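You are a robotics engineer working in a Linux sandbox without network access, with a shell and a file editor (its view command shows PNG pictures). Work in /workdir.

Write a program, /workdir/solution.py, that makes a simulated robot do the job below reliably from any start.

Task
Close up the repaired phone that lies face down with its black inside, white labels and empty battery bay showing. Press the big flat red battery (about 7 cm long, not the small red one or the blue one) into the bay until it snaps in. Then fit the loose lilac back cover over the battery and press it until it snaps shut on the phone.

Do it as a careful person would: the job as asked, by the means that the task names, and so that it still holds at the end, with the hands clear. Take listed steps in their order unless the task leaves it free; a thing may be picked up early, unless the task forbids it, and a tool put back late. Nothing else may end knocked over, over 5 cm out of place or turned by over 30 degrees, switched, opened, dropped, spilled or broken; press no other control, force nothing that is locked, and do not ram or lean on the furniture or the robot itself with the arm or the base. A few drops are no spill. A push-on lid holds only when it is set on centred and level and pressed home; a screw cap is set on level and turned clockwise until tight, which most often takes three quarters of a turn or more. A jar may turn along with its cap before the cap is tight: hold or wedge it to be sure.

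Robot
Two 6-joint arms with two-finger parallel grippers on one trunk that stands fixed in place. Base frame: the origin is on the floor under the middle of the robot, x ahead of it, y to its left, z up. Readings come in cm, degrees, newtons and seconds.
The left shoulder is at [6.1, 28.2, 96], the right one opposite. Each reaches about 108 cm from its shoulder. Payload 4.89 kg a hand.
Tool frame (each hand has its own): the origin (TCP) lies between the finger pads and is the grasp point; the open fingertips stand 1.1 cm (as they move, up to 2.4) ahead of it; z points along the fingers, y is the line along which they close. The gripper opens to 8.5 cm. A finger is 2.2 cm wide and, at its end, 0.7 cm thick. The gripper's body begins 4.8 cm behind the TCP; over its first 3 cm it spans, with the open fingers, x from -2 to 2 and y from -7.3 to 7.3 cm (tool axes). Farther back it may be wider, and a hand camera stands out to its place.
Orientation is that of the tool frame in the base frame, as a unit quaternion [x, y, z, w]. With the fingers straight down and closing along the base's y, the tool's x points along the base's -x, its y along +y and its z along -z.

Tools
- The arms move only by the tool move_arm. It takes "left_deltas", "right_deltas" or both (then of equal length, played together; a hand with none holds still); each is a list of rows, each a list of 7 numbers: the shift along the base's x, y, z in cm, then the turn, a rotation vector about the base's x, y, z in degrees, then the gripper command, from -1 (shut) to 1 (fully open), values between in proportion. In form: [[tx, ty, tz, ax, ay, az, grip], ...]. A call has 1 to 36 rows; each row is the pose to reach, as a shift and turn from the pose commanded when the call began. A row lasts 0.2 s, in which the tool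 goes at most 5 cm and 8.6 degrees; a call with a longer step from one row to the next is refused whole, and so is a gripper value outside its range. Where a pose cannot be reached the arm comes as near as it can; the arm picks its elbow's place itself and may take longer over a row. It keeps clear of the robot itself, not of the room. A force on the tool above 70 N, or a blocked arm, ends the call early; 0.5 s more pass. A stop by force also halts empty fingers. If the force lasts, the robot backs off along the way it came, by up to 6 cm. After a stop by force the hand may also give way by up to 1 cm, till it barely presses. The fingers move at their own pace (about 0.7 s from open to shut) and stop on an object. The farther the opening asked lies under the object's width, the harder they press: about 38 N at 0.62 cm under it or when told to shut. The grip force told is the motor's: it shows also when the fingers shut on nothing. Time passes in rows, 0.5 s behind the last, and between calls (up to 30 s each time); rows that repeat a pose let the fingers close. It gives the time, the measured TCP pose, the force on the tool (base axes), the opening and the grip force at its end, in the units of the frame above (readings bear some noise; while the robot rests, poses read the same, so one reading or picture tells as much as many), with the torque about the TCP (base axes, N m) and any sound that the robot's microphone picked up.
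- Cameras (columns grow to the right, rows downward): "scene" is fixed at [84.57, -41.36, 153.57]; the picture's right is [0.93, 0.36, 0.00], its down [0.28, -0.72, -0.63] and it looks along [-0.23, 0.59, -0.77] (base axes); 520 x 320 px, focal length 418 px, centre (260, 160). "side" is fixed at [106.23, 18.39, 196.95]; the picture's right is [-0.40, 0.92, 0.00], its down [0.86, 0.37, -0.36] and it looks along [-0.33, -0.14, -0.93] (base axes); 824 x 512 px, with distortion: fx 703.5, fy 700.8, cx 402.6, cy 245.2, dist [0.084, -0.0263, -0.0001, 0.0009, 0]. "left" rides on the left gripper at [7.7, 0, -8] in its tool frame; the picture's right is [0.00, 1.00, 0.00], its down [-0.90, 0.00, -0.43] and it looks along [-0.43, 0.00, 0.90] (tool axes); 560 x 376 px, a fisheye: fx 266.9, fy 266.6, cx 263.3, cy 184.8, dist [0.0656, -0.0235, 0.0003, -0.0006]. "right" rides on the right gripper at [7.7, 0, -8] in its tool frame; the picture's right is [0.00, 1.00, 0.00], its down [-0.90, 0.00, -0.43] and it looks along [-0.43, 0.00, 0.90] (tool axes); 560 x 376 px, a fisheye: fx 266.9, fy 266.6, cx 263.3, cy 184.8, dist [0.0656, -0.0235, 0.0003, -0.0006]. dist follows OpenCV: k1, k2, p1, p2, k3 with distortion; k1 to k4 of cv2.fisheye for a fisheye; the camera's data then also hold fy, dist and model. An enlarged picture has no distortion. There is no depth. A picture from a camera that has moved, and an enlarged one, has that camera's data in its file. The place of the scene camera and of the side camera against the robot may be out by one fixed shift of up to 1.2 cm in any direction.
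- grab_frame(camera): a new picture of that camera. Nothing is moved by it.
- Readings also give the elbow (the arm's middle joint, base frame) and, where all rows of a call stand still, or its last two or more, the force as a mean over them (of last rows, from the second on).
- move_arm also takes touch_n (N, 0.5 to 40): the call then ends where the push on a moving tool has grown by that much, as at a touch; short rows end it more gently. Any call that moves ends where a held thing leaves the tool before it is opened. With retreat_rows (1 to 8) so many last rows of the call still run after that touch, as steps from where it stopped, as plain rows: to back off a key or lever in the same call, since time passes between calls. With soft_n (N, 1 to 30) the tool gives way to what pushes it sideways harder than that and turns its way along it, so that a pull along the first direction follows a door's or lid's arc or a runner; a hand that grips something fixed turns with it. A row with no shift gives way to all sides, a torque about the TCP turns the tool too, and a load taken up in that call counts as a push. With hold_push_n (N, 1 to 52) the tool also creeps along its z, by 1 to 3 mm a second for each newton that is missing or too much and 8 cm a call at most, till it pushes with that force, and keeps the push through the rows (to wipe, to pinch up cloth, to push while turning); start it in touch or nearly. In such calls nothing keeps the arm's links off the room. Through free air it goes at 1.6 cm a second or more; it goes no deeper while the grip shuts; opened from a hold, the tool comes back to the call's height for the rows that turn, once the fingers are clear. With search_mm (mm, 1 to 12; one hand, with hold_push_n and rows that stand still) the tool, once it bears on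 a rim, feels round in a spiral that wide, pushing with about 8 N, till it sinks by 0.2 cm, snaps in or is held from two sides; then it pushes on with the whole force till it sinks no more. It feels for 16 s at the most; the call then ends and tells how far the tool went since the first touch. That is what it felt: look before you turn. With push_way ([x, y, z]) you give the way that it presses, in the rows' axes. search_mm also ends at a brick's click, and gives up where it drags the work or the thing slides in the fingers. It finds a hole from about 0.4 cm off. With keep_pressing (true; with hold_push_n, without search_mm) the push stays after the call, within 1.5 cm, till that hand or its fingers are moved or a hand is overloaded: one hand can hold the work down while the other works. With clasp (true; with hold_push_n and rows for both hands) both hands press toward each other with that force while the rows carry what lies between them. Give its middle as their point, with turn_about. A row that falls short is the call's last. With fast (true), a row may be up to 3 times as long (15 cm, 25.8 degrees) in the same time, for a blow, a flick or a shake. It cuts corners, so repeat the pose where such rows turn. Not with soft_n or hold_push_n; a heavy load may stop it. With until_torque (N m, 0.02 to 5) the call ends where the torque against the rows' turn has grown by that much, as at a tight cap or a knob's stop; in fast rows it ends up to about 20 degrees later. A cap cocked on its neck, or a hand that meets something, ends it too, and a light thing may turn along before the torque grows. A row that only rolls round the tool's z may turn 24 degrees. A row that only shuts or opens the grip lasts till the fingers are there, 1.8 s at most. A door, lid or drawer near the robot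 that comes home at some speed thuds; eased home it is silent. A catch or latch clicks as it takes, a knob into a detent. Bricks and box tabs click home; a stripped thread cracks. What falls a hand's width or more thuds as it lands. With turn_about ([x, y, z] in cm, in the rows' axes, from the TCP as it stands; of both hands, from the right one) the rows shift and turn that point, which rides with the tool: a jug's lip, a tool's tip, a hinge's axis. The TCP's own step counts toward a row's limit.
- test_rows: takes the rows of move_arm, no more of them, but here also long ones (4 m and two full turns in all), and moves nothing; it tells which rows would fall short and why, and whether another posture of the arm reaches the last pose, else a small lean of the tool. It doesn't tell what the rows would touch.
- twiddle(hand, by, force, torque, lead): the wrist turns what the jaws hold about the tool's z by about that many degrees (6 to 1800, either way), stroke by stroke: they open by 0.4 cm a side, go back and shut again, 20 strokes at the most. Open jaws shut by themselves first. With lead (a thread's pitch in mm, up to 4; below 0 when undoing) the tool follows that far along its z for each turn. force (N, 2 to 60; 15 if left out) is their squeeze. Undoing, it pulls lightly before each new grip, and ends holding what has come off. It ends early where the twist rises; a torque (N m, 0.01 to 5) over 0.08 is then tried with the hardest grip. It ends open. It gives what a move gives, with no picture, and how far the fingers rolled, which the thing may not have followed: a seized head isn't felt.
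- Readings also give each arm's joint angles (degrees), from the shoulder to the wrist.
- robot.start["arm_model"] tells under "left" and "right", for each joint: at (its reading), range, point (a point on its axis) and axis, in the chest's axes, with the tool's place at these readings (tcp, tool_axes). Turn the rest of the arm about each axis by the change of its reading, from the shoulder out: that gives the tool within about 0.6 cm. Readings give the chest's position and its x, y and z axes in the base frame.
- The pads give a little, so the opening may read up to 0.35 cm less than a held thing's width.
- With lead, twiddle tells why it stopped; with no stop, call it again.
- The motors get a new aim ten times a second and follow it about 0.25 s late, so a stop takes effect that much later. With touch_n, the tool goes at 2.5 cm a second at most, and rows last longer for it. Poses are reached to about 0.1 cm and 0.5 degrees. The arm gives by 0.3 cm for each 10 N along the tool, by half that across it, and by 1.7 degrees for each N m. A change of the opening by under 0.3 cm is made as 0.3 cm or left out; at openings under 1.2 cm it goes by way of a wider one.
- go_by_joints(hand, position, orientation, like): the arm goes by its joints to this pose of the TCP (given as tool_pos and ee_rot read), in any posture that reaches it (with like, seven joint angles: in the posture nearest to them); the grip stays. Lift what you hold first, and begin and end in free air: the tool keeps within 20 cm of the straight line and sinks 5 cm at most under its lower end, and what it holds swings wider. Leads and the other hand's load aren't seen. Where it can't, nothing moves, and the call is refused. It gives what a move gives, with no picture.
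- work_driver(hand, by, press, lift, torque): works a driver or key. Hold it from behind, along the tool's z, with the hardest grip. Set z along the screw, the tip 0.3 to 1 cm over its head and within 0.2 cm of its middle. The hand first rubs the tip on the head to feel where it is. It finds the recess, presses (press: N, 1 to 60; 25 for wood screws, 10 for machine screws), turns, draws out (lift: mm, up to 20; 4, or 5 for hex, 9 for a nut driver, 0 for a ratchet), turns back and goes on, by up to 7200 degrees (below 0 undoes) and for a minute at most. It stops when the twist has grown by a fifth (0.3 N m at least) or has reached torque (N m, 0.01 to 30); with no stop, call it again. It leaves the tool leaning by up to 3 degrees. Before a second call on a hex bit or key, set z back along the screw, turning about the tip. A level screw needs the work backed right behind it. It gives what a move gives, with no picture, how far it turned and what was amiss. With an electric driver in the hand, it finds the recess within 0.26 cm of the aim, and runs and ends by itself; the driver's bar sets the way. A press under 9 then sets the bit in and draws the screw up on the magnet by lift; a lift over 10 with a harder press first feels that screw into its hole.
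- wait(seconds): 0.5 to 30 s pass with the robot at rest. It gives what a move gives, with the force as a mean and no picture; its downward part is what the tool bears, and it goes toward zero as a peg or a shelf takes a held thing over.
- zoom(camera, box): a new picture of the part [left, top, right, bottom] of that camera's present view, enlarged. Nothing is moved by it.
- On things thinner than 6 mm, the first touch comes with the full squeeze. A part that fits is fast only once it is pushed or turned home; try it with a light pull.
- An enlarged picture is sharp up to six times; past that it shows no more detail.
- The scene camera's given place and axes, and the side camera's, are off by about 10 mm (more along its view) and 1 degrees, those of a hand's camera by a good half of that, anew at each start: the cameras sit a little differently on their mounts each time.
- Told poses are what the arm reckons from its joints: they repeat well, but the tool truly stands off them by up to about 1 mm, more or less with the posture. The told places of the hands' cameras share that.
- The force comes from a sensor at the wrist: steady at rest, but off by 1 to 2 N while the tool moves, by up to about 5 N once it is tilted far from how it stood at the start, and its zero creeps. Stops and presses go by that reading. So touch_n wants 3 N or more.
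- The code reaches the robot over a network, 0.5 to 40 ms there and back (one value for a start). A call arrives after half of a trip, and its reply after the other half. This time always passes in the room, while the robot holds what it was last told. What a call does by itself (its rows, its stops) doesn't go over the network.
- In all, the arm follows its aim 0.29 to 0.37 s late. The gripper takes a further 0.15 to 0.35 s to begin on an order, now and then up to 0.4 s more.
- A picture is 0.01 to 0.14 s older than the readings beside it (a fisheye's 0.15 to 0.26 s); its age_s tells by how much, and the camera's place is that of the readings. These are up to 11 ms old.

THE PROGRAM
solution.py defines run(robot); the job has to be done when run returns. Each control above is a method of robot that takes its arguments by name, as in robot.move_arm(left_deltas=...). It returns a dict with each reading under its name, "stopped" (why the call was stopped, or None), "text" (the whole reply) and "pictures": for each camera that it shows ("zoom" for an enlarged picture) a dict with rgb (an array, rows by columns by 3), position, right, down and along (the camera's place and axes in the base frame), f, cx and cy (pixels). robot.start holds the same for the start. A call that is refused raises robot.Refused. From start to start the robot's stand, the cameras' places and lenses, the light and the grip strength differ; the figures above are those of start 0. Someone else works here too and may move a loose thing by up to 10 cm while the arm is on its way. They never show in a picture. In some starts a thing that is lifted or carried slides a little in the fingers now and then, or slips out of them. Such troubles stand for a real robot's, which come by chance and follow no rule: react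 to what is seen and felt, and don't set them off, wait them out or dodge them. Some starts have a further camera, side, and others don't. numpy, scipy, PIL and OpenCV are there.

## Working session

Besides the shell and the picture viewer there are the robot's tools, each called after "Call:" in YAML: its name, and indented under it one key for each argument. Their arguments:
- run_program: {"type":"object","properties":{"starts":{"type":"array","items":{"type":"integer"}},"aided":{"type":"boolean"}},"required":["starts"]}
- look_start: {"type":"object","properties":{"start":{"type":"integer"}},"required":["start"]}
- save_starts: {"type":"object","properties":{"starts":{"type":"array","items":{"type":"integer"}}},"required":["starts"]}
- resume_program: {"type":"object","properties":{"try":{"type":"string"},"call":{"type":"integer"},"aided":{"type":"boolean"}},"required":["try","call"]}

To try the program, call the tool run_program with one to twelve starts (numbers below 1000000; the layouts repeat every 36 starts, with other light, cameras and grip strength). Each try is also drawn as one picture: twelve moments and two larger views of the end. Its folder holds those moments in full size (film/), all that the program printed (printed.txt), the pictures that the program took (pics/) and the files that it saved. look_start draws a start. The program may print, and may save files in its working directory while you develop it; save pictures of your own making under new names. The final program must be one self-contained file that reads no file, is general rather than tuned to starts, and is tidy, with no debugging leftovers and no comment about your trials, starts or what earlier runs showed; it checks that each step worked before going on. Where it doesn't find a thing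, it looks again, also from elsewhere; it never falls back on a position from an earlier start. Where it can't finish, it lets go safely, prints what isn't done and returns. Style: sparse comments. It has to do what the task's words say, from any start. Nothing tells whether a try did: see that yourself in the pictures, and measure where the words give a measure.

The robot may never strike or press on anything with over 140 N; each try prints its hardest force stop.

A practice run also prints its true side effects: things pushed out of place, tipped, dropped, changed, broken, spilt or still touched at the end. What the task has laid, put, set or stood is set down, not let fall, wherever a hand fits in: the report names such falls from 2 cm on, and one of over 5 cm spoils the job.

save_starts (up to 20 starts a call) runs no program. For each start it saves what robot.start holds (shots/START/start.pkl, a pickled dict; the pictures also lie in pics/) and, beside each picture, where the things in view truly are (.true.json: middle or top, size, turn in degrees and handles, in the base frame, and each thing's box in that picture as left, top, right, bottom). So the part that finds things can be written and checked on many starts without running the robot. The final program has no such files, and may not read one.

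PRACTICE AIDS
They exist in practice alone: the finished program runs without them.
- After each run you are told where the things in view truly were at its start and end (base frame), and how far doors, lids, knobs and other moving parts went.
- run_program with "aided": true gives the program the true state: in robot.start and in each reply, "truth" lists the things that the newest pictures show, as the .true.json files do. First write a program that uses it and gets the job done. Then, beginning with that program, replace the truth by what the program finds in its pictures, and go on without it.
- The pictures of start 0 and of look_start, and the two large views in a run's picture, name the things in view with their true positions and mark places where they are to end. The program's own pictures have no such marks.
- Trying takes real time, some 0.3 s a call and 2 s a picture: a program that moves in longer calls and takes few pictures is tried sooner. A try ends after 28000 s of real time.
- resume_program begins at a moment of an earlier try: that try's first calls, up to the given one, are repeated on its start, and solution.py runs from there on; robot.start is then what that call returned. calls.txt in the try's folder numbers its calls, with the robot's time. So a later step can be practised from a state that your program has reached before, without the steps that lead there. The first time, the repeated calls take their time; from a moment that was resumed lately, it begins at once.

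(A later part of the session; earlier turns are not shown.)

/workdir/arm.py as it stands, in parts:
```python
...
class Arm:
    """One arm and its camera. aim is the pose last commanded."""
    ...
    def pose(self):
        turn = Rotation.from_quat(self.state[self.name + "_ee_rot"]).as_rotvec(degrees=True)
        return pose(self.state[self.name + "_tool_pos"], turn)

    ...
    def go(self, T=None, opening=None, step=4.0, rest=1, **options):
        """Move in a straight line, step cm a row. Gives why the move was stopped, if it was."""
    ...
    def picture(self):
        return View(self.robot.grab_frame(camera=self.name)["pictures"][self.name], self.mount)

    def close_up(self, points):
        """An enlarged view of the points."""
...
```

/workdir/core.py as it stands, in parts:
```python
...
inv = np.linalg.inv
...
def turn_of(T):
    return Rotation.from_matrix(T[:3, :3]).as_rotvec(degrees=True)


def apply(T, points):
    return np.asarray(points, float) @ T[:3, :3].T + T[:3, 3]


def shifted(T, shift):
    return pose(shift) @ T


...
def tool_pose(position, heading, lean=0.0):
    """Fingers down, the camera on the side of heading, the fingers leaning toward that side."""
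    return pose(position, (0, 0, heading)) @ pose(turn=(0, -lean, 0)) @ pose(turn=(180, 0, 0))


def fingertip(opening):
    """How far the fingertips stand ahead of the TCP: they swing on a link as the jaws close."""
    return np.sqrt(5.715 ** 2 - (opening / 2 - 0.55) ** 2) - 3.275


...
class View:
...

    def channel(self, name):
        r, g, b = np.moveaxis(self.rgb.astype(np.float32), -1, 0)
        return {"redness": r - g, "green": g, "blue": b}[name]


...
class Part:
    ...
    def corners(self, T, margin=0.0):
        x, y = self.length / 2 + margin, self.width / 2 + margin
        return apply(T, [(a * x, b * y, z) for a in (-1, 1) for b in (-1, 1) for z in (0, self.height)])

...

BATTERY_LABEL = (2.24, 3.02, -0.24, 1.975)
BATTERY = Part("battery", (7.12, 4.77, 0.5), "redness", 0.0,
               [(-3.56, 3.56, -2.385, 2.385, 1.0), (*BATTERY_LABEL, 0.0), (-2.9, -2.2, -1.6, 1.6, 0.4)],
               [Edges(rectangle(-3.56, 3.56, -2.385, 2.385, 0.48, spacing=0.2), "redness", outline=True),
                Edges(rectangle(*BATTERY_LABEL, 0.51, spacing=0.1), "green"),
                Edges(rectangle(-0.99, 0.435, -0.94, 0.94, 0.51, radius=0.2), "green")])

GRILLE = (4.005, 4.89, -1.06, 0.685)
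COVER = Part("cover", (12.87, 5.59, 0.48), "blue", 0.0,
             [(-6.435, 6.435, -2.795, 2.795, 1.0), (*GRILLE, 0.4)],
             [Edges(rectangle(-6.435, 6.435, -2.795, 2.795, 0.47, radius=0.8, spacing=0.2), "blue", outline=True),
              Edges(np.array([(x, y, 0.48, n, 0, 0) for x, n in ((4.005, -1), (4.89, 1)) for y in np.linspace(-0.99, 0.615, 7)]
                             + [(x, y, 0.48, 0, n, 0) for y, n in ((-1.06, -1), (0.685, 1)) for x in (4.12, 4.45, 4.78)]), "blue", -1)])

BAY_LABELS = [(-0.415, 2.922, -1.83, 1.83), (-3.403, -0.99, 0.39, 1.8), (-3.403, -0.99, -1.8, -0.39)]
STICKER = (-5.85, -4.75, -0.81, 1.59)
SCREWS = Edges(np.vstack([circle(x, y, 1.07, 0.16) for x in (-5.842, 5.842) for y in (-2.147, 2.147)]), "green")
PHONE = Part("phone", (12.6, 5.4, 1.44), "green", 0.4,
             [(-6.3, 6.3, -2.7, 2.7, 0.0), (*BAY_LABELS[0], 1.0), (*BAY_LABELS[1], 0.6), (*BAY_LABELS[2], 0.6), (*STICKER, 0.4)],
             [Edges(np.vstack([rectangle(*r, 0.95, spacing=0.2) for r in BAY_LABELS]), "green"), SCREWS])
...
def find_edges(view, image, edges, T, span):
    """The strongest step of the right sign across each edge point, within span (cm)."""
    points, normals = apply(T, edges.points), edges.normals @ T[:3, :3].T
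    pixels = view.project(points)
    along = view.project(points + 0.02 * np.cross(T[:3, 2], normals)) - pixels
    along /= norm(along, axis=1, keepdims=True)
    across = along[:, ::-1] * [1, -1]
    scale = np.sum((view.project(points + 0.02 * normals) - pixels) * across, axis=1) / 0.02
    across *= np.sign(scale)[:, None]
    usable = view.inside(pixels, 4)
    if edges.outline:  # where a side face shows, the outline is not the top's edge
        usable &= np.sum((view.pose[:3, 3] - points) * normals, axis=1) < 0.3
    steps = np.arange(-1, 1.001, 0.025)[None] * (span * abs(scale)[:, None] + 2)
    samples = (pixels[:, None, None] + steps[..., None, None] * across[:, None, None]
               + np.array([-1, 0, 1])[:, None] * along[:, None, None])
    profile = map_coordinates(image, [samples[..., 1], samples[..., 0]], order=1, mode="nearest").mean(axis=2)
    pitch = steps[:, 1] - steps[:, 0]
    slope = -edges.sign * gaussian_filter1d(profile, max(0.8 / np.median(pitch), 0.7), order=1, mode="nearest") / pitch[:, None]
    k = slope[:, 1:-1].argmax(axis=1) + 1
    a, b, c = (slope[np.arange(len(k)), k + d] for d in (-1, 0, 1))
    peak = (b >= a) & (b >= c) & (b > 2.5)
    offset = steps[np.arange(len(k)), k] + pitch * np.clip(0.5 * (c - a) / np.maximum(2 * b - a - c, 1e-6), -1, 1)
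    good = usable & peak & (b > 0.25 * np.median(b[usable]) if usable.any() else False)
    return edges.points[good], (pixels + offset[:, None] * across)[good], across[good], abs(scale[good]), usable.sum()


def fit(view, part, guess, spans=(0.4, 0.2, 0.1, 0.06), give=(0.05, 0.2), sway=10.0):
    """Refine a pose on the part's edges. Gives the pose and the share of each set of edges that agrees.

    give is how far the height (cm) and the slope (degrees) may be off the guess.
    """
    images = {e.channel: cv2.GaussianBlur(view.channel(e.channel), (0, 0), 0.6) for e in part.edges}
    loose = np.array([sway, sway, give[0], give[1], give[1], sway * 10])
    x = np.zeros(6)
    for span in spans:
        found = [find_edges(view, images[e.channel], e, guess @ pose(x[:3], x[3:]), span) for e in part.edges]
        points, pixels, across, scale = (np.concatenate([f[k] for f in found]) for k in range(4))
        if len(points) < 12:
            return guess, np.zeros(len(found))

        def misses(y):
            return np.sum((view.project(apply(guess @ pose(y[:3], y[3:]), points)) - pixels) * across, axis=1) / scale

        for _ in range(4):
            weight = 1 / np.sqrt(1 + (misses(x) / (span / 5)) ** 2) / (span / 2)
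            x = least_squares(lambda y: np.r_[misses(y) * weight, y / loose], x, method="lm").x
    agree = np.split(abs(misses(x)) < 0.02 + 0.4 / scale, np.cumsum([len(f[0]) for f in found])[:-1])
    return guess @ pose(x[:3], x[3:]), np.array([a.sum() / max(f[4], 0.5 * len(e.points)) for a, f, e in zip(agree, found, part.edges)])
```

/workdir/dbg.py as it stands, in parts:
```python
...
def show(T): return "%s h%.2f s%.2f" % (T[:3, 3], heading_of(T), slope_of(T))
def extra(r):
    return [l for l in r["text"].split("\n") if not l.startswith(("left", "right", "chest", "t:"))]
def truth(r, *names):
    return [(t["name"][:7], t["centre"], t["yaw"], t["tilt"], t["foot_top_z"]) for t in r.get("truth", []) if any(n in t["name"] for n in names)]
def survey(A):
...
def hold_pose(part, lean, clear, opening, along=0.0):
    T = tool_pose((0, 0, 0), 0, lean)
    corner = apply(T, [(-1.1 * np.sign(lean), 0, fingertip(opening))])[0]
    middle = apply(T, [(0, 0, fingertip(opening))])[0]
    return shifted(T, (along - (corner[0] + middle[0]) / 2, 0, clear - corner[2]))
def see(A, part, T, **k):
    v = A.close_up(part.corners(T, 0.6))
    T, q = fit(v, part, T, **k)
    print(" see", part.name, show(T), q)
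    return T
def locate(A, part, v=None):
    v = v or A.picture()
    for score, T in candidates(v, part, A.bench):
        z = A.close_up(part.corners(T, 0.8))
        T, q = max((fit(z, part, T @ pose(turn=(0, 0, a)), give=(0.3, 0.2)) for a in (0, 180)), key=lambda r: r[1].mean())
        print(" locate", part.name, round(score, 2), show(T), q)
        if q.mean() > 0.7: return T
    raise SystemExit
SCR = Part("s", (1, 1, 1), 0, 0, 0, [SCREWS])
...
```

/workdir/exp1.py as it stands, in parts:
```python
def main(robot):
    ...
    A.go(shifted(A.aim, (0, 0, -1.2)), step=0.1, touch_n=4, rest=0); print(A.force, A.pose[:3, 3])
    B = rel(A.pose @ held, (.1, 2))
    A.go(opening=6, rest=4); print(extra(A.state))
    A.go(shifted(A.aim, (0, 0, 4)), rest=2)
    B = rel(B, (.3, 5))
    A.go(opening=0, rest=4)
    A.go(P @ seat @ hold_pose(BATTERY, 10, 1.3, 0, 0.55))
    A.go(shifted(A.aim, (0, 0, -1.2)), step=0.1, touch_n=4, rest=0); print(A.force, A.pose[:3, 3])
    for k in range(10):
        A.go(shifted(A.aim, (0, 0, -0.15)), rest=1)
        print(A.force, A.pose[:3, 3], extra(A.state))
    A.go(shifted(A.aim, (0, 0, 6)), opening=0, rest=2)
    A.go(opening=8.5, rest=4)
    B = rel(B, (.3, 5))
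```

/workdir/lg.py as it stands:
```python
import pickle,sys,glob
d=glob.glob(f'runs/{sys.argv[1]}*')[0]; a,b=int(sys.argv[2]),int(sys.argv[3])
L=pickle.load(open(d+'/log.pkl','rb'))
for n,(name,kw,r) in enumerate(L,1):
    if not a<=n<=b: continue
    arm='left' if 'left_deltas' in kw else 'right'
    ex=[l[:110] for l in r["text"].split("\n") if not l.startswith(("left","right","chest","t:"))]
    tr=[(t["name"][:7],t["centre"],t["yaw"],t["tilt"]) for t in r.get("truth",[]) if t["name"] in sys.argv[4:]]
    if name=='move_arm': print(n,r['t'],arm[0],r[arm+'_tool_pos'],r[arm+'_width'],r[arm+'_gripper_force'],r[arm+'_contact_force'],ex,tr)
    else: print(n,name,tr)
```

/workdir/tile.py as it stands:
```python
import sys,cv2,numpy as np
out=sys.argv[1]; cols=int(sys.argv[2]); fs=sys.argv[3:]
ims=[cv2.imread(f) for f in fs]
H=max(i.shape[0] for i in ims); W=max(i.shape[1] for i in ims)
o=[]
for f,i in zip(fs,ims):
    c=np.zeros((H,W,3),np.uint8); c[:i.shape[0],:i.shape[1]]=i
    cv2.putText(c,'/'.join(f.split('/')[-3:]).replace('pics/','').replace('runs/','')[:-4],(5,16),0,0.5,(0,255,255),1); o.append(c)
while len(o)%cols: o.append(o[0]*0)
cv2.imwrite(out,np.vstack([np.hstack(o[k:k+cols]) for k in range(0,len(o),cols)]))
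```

```bash
cd /workdir; python3 - <<'E'
s=open('core.py').read()
s=s.replace('''    def channel(self, name):
        r, g, b = np.moveaxis(self.rgb.astype(np.float32), -1, 0)''','''    def channel(self, name, gamma=1.0):
        r, g, b = np.moveaxis(255 * (self.rgb.astype(np.float32) / 255) ** gamma, -1, 0)''')
s=s.replace("view.channel(e.channel), (0, 0), 0.6)","view.channel(e.channel, 2.2), (0, 0), 0.6)")
s=s.replace("(b > 2.5)","(b > 1.0)")
s=s.replace("(2.24, 3.02, -0.24, 1.975)","(2.243, 3.014, -0.239, 1.97)").replace("(7.12, 4.77, 0.5)","(7.1, 4.77, 0.49)").replace("-3.56, 3.56, -2.385, 2.385","-3.55, 3.55, -2.375, 2.375").replace("-0.99, 0.435, -0.94, 0.94","-0.987, 0.428, -0.936, 0.936")
s=s.replace("-6.435, 6.435, -2.795, 2.795","-6.43, 6.43, -2.785, 2.785").replace("4.005","4.0").replace("4.89","4.895").replace("-1.06,","-1.065,").replace("0.685","0.69").replace("(12.87, 5.59, 0.48)","(12.86, 5.58, 0.48)")
s=s.replace("[(-0.415, 2.922, -1.83, 1.83), (-3.403, -0.99, 0.39, 1.8), (-3.403, -0.99, -1.8, -0.39)]","[(-0.408, 2.916, -1.827, 1.827), (-3.397, -0.997, 0.398, 1.797), (-3.397, -0.997, -1.797, -0.398)]").replace("1.07, 0.16)","1.07, 0.155)")
open('core.py','w').write(s)
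s=open('exp1.py').read()
s=s.replace("range(10)","range(6)").replace("        print(A.force, A.pose[:3, 3], extra(A.state))\n","        if extra(A.state): print(A.force, A.pose[:3, 3], extra(A.state))\n")
s+='''
    A.go(tool_pose((70, -30, 95), 180))
    A = Arm(robot, "left")
    V = survey(A)
    C = locate(A, COVER)
    G = pose(turn=(0, 0, 180)) @ hold_pose(COVER, lean, 0.07, 5.58)
    A.go(shifted(C @ G, (0, 0, 4)), opening=7.2, rest=2)
    C = see(A, COVER, C, give=(0.3, 0.2))
    A.go(shifted(C @ G, (0, 0, 0.3)))
    A.go(shifted(C @ G, (0, 0, -1.2)), step=0.1, touch_n=3, rest=0)
    low = apply(A.pose, [(-1.1, 0, fingertip(A.width))])[0][2]
    A.go(shifted(C @ G, (0, 0, low - C[2, 3])))
    A.go(opening=0, rest=5); print("low", low, A.width, A.state["left_gripper_force"], robot.n)
    C = see(A, COVER, C, give=(0.3, 0.5))
    held = inv(A.pose) @ C
    A.go(shifted(A.aim, (0, 0, 2)), step=1, rest=2)
    seat = pose((0, 0, 1.05))
    A.go(P @ seat @ pose((6, 0, 3.0)) @ inv(held), step=2, rest=2)
    v = A.close_up(PHONE.corners(P, 0.6))
    B, q = fit(v, BATTERY, P @ pose((-.4, 0, .95)), give=(.3, .2)); P = B @ pose((.4, 0, -.95)); print(show(P), q)
    P, q = fit(v, SCR, P, spans=(0.15, 0.1, 0.06), give=(0.02, 0.05)); print(show(P), q)
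    A.go(P @ seat @ pose((10, 0, 3.0)) @ inv(held), step=2, rest=2)
    v = A.close_up(PHONE.corners(P, 0.6))
    B, q = fit(v, BATTERY, P @ pose((-.4, 0, .95)), give=(.3, .2)); print(show(B @ pose((.4, 0, -.95))), q)
    B, q = fit(v, SCR, P, spans=(0.15, 0.1, 0.06), give=(0.02, 0.05)); print(show(B), q)
    A.go(P @ seat @ pose((6, 0, 1.0)) @ inv(held), step=2, rest=2)
    A.picture()
    A.go(P @ seat @ pose((0, 0, 0.7)) @ inv(held), step=2, rest=2)
    def relc(C, give):
        v = A.close_up(COVER.corners(C, 0.6))
        C, q = fit(v, COVER, C, give=give)
        print(robot.n, "rel", show(inv(P @ seat) @ C), q, truth(A.state, "cover", "rear"))
        return C
    C = relc(A.pose @ held, (.2, .5)); A.picture()
    A.go(shifted(A.aim, (0, 0, -1.2)), step=0.1, touch_n=4, rest=0); print(A.force, A.pose[:3, 3], extra(A.state)[1:])
    C = relc(A.pose @ held, (.2, 2))
    A.go(opening=7, rest=4); print(extra(A.state))
    A.go(shifted(A.aim, (0, 0, 4)), rest=2)
    C = relc(C, (.3, 5))
    A.go(opening=0, rest=4)
    A.go(P @ seat @ pose(turn=(0, 0, 180)) @ hold_pose(COVER, 10, 1.3, 0, 0.55))
    A.go(shifted(A.aim, (0, 0, -1.2)), step=0.1, touch_n=4, rest=0); print(A.force, A.pose[:3, 3])
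    for k in range(12):
        A.go(shifted(A.aim, (0, 0, -0.15)), rest=1)
        print(A.force, A.pose[:3, 3], extra(A.state))
    A.go(shifted(A.aim, (0, 0, 6)), opening=0, rest=2)
    A.go(opening=8.5, rest=4)
    C = relc(C, (.3, 5))
    A.go(tool_pose(P[:3, 3] + (-8, 0, 2.5), 180, -35), rest=2)
    A.close_up(COVER.corners(C, 0.1))
'''
open('exp3.py','w').write(s)
E
cat core.py arm.py dbg.py exp3.py > solution.py
```

```text
(no output)
```

Call:
run_program:
  starts: [0]
  aided: true

```text
start 0: the program ran to its end; ended at 134 s after 96 calls; force stops 0; side effects: none; picture: runs/011_start0/film.png
truly, at the start (base frame, cm): rear housing middle [84.0, 5.0, 79.1], turned -90.0 degrees; phone battery middle [84.0, -12.0, 78.2], turned -90.0 degrees; back cover middle [84.0, 22.0, 78.2], turned -90.0 degrees; keypad phone middle [84.0, 5.0, 78.4], turned -90.0 degrees
truly, at the end (base frame, cm): rear housing middle [85.0, 4.8, 79.1], turned -93.0 degrees; back cover middle [84.1, 5.6, 79.6], turned -90.0 degrees; keypad phone middle [85.0, 4.8, 78.4], turned -93.0 degrees; phone battery middle [83.8, -8.3, 78.2], turned -88.0 degrees; iron cord middle [100.2, -0.2, 78.6]; SIM adapter middle [108.2, 2.3, 78.1], turned 4.0 degrees; speaker board middle [97.5, -40.0, 78.1], turned -90.0 degrees; station heat knob middle [109.9, 1.4, 80.7], turned to -120.0 degrees (shut -120.0, open 120.0); soldering iron middle [101.5, -27.4, 81.1], turned 0.0 degrees; plastic card middle [111.6, 5.6, 78.0], turned -178.0 degrees; iron rest middle [101.5, -26.5, 80.0], turned -90.0 degrees; charging socket middle [111.6, 12.5, 78.1], turned -150.0 degrees; sticker film middle [112.8, 10.3, 78.1], turned -166.0 degrees; station power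 switch middle [113.5, 3.0, 81.3], turned to -10.0 degrees (shut -10.0, open 10.0); soldering station middle [113.8, -0.7, 80.5], turned -148.0 degrees; SIM adapter middle [114.6, 14.6, 78.0], turned -147.0 degrees
truly, parts that move: station heat knob turns from -120 (shut) to 120 (open) degrees: -120 at the start, -120 to -120 on the way, -120 at the end; station power switch turns from -10 (shut) to 10 (open) degrees: -10 at the start, -10 to -10 on the way, -10 at the end
[ 0.136 -0.334  0.76 ] h-0.01 s0.43 [0.    0.712 0.353] by screws [ 0.154 -0.433  0.76 ] h1.20 s0.43 [0.125] [('phone b', [83.8, -8.3, 78.2], -88.0, 0, [78.0, 78.5])]
[ 0.1 -0.2  0.6] [84.11  5.19 81.52]
28 rel [ 0.085 -0.335  0.144] h1.39 s1.88 [0.    0.712 0.471] by screws [ 0.14  -0.194  0.144] h0.60 s1.88 [0.141] [('phone b', [83.8, -8.3, 78.2], -88.0, 0, [78.0, 78.5])]
[]
31 rel [ 0.162 -0.377 -0.038] h-0.06 s4.59 [0.118 0.25  0.441] by screws [ 0.276 -0.259 -0.04 ] h-0.07 s4.59 [0.234] [('phone b', [83.8, -8.3, 78.2], -88.0, 0, [78.0, 78.5])]
[-0.2 -0.4  0.7] [83.92  5.71 81.76]
43 rel [ 0.    -0.079  0.222] h-6.01 s4.31 [0.108 0.481 0.353] by screws [ 0.062 -0.103  0.221] h-5.99 s4.31 [0.203] [('phone b', [83.8, -8.3, 78.2], -88.0, 0, [78.0, 78.5])]
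left [-0.243 -0.368 -1.214] [ 0.719 -0.214 -0.182] 78.06970054383413 [459, 191, 365, 94, 206, 390]
 locate cover 0.97 [83.966 22.107 78.087] h89.89 s0.06 [1. 1.]
 see cover [83.942 22.092 78.081] h89.93 s0.09 [1. 1.]
low 77.97228274903475 5.57 37.7 60
 see cover [83.863 22.069 78.096] h89.99 s0.11 [0.87 1.  ]
[84.052  5.587 78.32 ] h90.58 s0.07 [0.078 0.058 0.118]
[84.055  5.656 78.321] h90.59 s0.07 [0.125]
[84.132  5.597 77.987] h90.33 s0.07 [0.118 0.096 0.294]
[84.055  5.656 78.321] h90.59 s0.07 [0.]
70 rel [0.017 0.04  0.721] h-0.09 s0.04 [0.831 1.   ] [('rear ho', [85.0, 4.8, 79.1], -93.0, 0, [78.8, 79.4]), ('back co', [84.1, 5.6, 80.2], -89.0, 0, [80.0, 80.5])]
[ 0.7 -0.3  1.8] [84.11  5.73 81.74] []
73 rel [0.021 0.014 0.172] h-0.11 s0.10 [0.838 1.   ] [('rear ho', [85.0, 4.8, 79.1], -93.0, 0, [78.8, 79.4]), ('back co', [84.1, 5.6, 79.7], -89.0, 0, [79.4, 79.9])]
[]
76 rel [0.04  0.042 0.115] h-0.13 s5.67 [0.987 1.   ] [('rear ho', [85.0, 4.8, 79.1], -93.0, 0, [78.8, 79.4]), ('back co', [84.1, 5.6, 79.6], -89.0, 6, [78.9, 80.3])]
[ 0.7 -0.4  1.7] [84.08  4.96 82.35]
[ 0.1 -0.4  3.8] [84.08  4.96 82.33] []
[-0.5 -0.1  5.8] [84.09  4.96 82.31] []
[-0.9  0.   7.8] [84.09  4.96 82.3 ] []
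[-1.7  0.2 11.2] [84.1   4.98 82.3 ] []
[-2.3  0.3 13.2] [84.11  4.97 82.3 ] []
[-0.5  1.  16.2] [84.11  4.97 82.29] []
[-0.9  1.2 18. ] [84.11  4.96 82.29] []
[-1.3  1.2 19.8] [84.12  4.96 82.28] []
[-2.3  1.4 23.1] [84.13  4.95 82.28] []
[-2.5  1.5 25.1] [84.14  4.94 82.27] []
[-1.7 -0.4 28.4] [84.14  4.95 82.27] []
[-2.1 -0.5 30.1] [84.15  4.95 82.27] []
94 rel [ 0.037 -0.001  0.108] h-0.22 s5.74 [1. 1.] [('rear ho', [85.0, 4.8, 79.1], -93.0, 0, [78.8, 79.4]), ('back co', [84.1, 5.6, 79.6], -90.0, 6, [78.9, 80.3])]
```

```bash
cd /workdir; cat $(ls -d runs/* | tail -1)/printed.txt | cut -c1-200 | head -22;  python3 tile.py m1.png 3 $(ls runs/011*/pics/*zoom.png | tail -8) $(ls runs/011*/pics/*left.png | tail -1)
```

```text
right [-0.043  0.261 -0.108] [ 0.481  0.849 -0.329] 77.95448235367616 [415, 231, 328, 94, 208, 325]
 locate battery 0.92 [ 83.858 -11.864  78.153] h90.16 s0.02 [0.931 1.    1.   ]
 locate phone 0.8 [83.847  5.085 78.104] h90.15 s0.07 [1.    0.906]
 see battery [ 83.946 -11.891  78.136] h90.18 s0.14 [0.946 1.    1.   ]
 see battery [ 83.915 -11.913  78.107] h90.17 s0.09 [0.71 1.   1.  ]
 see phone [83.952  5.484 78.148] h90.14 s0.07 [1. 1.]
 see battery [83.782 -4.427 80.871] h86.97 s0.20 [0.065 0.096 0.353]
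26 rel [ 0.136 -0.334  0.76 ] h-0.01 s0.43 [0.    0.712 0.353] by screws [ 0.154 -0.433  0.76 ] h1.20 s0.43 [0.125] [('phone b', [83.8, -8.3, 78.2], -88.0, 0, [78.0, 78.5])]
[ 0.1 -0.2  0.6] [84.11  5.19 81.52]
28 rel [ 0.085 -0.335  0.144] h1.39 s1.88 [0.    0.712 0.471] by screws [ 0.14  -0.194  0.144] h0.60 s1.88 [0.141] [('phone b', [83.8, -8.3, 78.2], -88.0, 0, [78.0, 78.5])]
[]
31 rel [ 0.162 -0.377 -0.038] h-0.06 s4.59 [0.118 0.25  0.441] by screws [ 0.276 -0.259 -0.04 ] h-0.07 s4.59 [0.234] [('phone b', [83.8, -8.3, 78.2], -88.0, 0, [78.0, 78.5])]
[-0.2 -0.4  0.7] [83.92  5.71 81.76]
43 rel [ 0.    -0.079  0.222] h-6.01 s4.31 [0.108 0.481 0.353] by screws [ 0.062 -0.103  0.221] h-5.99 s4.31 [0.203] [('phone b', [83.8, -8.3, 78.2], -88.0, 0, [78.0, 78.5])]
left [-0.243 -0.368 -1.214] [ 0.719 -0.214 -0.182] 78.06970054383413 [459, 191, 365, 94, 206, 390]
 locate cover 0.97 [83.966 22.107 78.087] h89.89 s0.06 [1. 1.]
 see cover [83.942 22.092 78.081] h89.93 s0.09 [1. 1.]
low 77.97228274903475 5.57 37.7 60
 see cover [83.863 22.069 78.096] h89.99 s0.11 [0.87 1.  ]
[84.052  5.587 78.32 ] h90.58 s0.07 [0.078 0.058 0.118]
[84.055  5.656 78.321] h90.59 s0.07 [0.125]
[84.132  5.597 77.987] h90.33 s0.07 [0.118 0.096 0.294]
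```

View /workdir/m1.png

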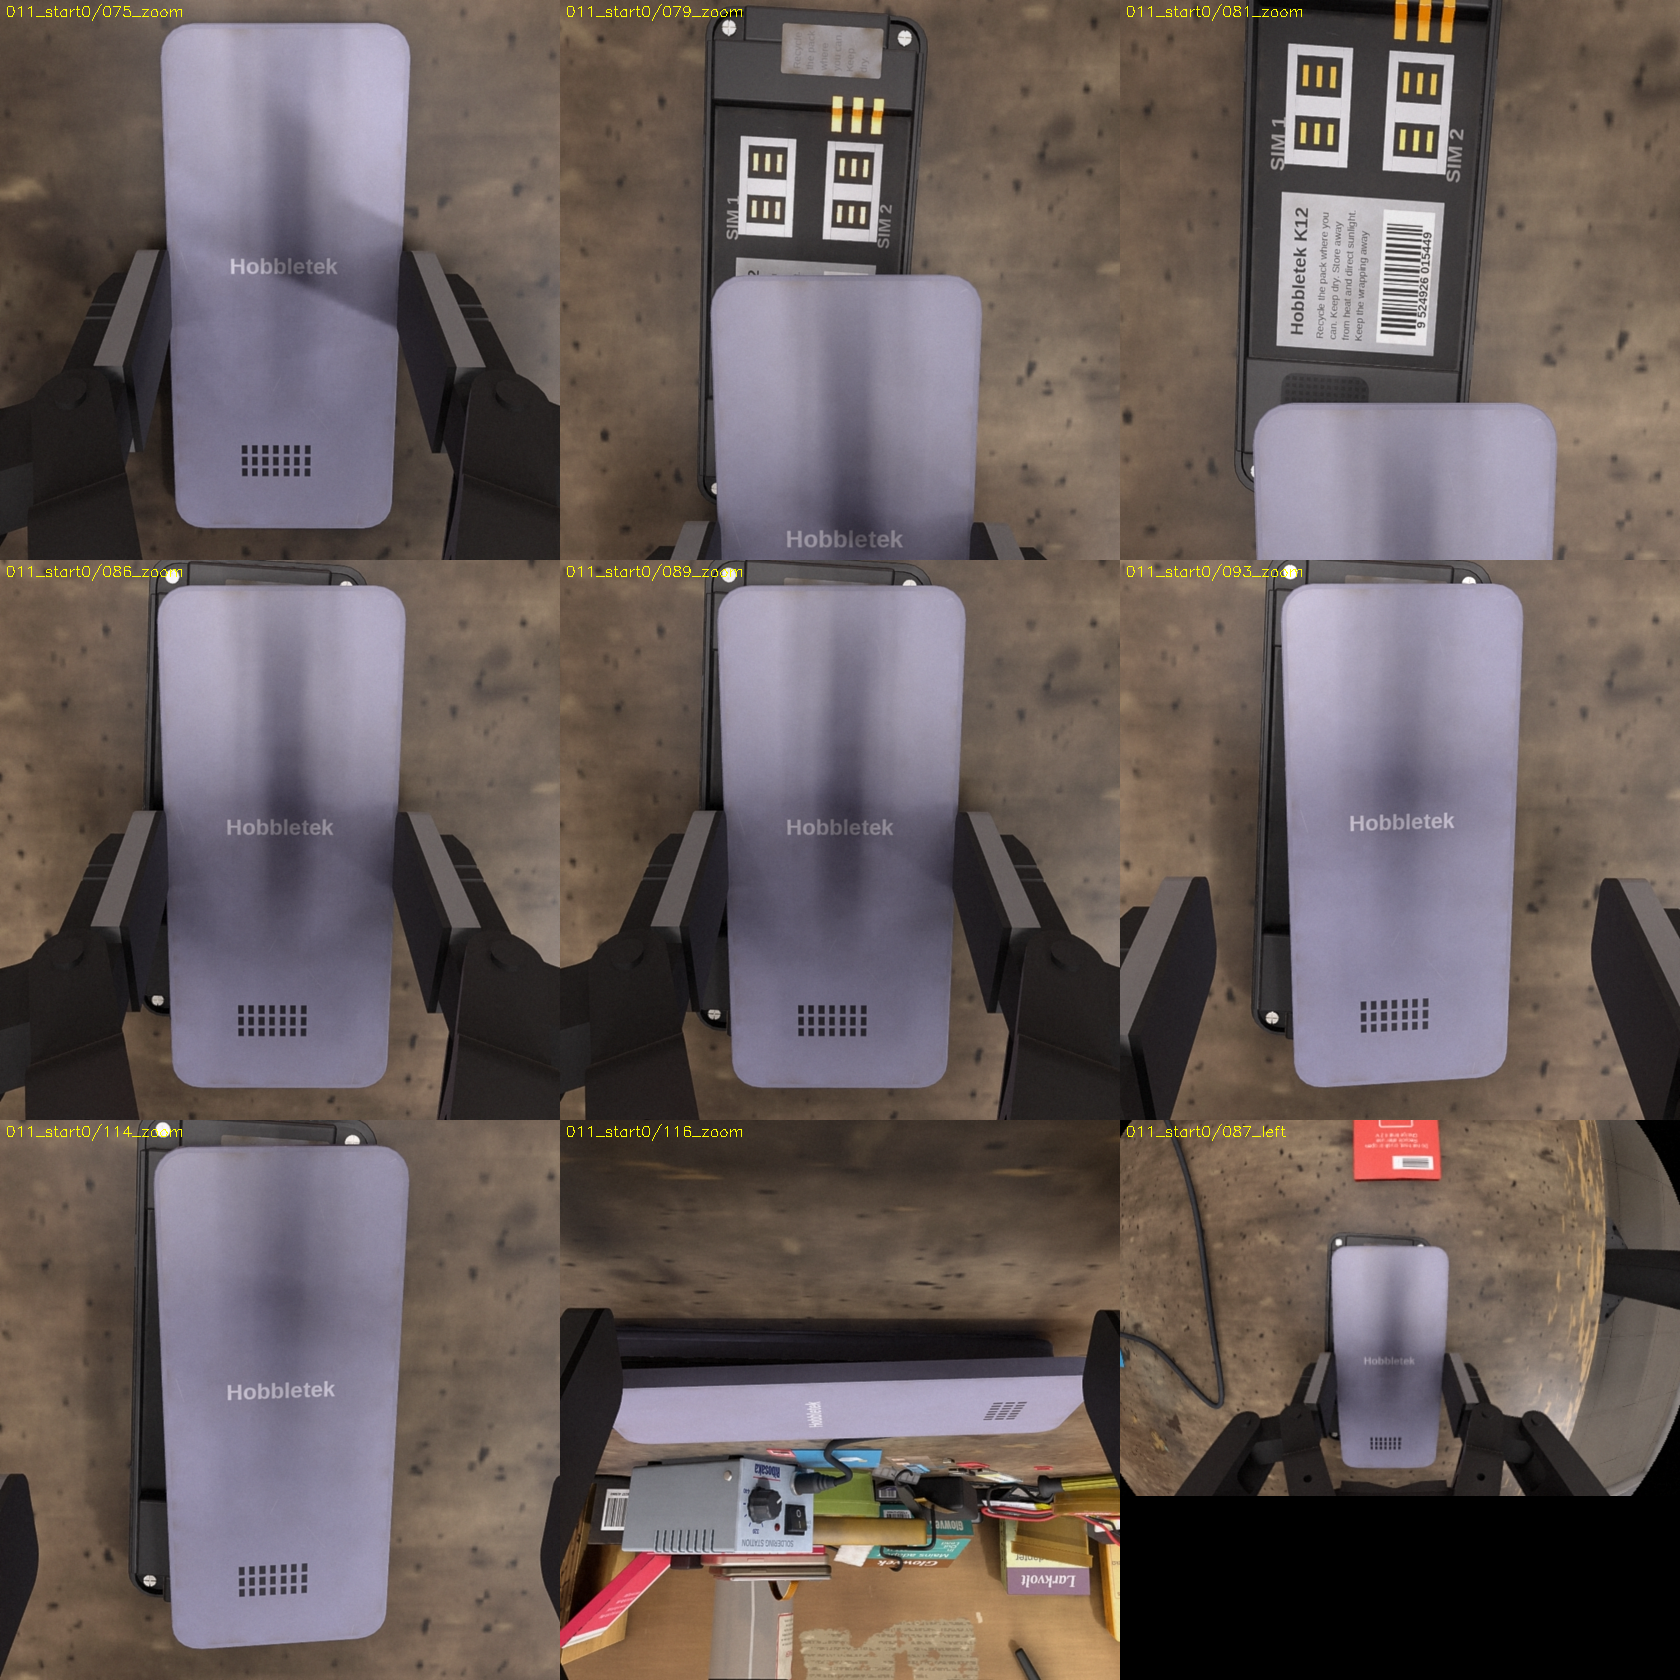

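```bash
cd /workdir; python3 lg.py 011 19 23 "phone battery"; cat > exp4.py <<'E'

def main(robot):
    A = Arm(robot, "right")
    V = survey(A)
    B = locate(A, BATTERY)
    out = []
    for lean, clear, op in ((0, 0.06, 0), (20, 0.06, 0), (20, 0.06, 4.6), (0, 0.06, 4.6)):
        G = hold_pose(BATTERY, lean, clear, 4.77)
        A.go(shifted(B @ G, (0, 0, 3)), opening=6.5, rest=4)
        B, q = fit(A.close_up(BATTERY.corners(B, .6)), BATTERY, B, give=(0.3, 0.2))
        if q.mean() < .7:
            B = locate(A, BATTERY); out.append("moved " + show(B)); A.go(shifted(B @ G, (0, 0, 3)))
        A.go(shifted(B @ G, (0, 0, 0.1)))
        A.go(shifted(B @ G, (0, 0, -1.0)), step=0.1, touch_n=3, rest=0)
        low = apply(A.pose, [(-1.1, 0, fingertip(A.width))])[0][2]
        A.go(shifted(B @ G, (0, 0, low - B[2, 3])))
        A.go(opening=op, rest=5)
        v = A.close_up(BATTERY.corners(B, .6))
        B, q = fit(v, BATTERY, B, give=(0.3, 0.5))
        held = inv(v.pose) @ B; T0 = A.aim; t0 = A.state["t"]
        line = "%d %.1f F%.0f:" % (lean, op, A.state["right_gripper_force"])
        for k, d in enumerate(((0, 0, 1.2), (-2, -3, 2.5), (-2, -3, 2.5), (0, 0, 2.5), (-2, -3, 2.5), (0, 0, 1.2))):
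            s = A.go(shifted(T0, d), step=1, rest=8)
            if s: line += " LOST move %d t%.1f %s" % (k, A.state["t"] - t0, s[11:17]); break
            if k % 2:
                v = A.close_up(BATTERY.corners(A.pose @ A.camera @ A.mount @ held, .6))
                B2, q = fit(v, BATTERY, v.pose @ held, give=(0.3, 3))
                D = inv(v.pose @ held) @ B2
                line += " %s%s" % (D[:3, 3].round(2), turn_of(D).round(1))
        out.append(line)
        if not s: A.go(shifted(T0, (0, 0, 0.03)))
        A.go(opening=6.5, rest=4)
        A.go(shifted(T0, (0, 0, 8)), rest=2)
        if s: B = locate(A, BATTERY)
    print("\n".join(out))
E
cat core.py arm.py dbg.py exp4.py > solution.py
```

```text
19 30.4 r [83.95, -11.88, 80.4] 4.77 37.4 [-0.3, -0.4, -0.3] [] [('phone b', [83.9, -12.0, 78.3], -90.0, 0)]
20 zoom [('phone b', [83.9, -12.0, 78.3], -90.0, 0)]
21 32.1 r [83.95, -11.86, 82.46] 4.77 37.9 [-0.1, -0.2, -1.0] [] [('phone b', [83.9, -12.0, 80.3], -90.0, 0)]
22 33.4 r [83.91, -4.33, 83.06] 1.44 1.8 [-0.5, 0.6, -0.6] ['stopped in row 5 (right hand): the held thing left the tool; the commanded pose is now the measured one'] [('phone b', [83.8, -8.3, 78.2], -88.0, 0)]
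23 zoom [('phone b', [83.8, -8.3, 78.2], -88.0, 0)]
```

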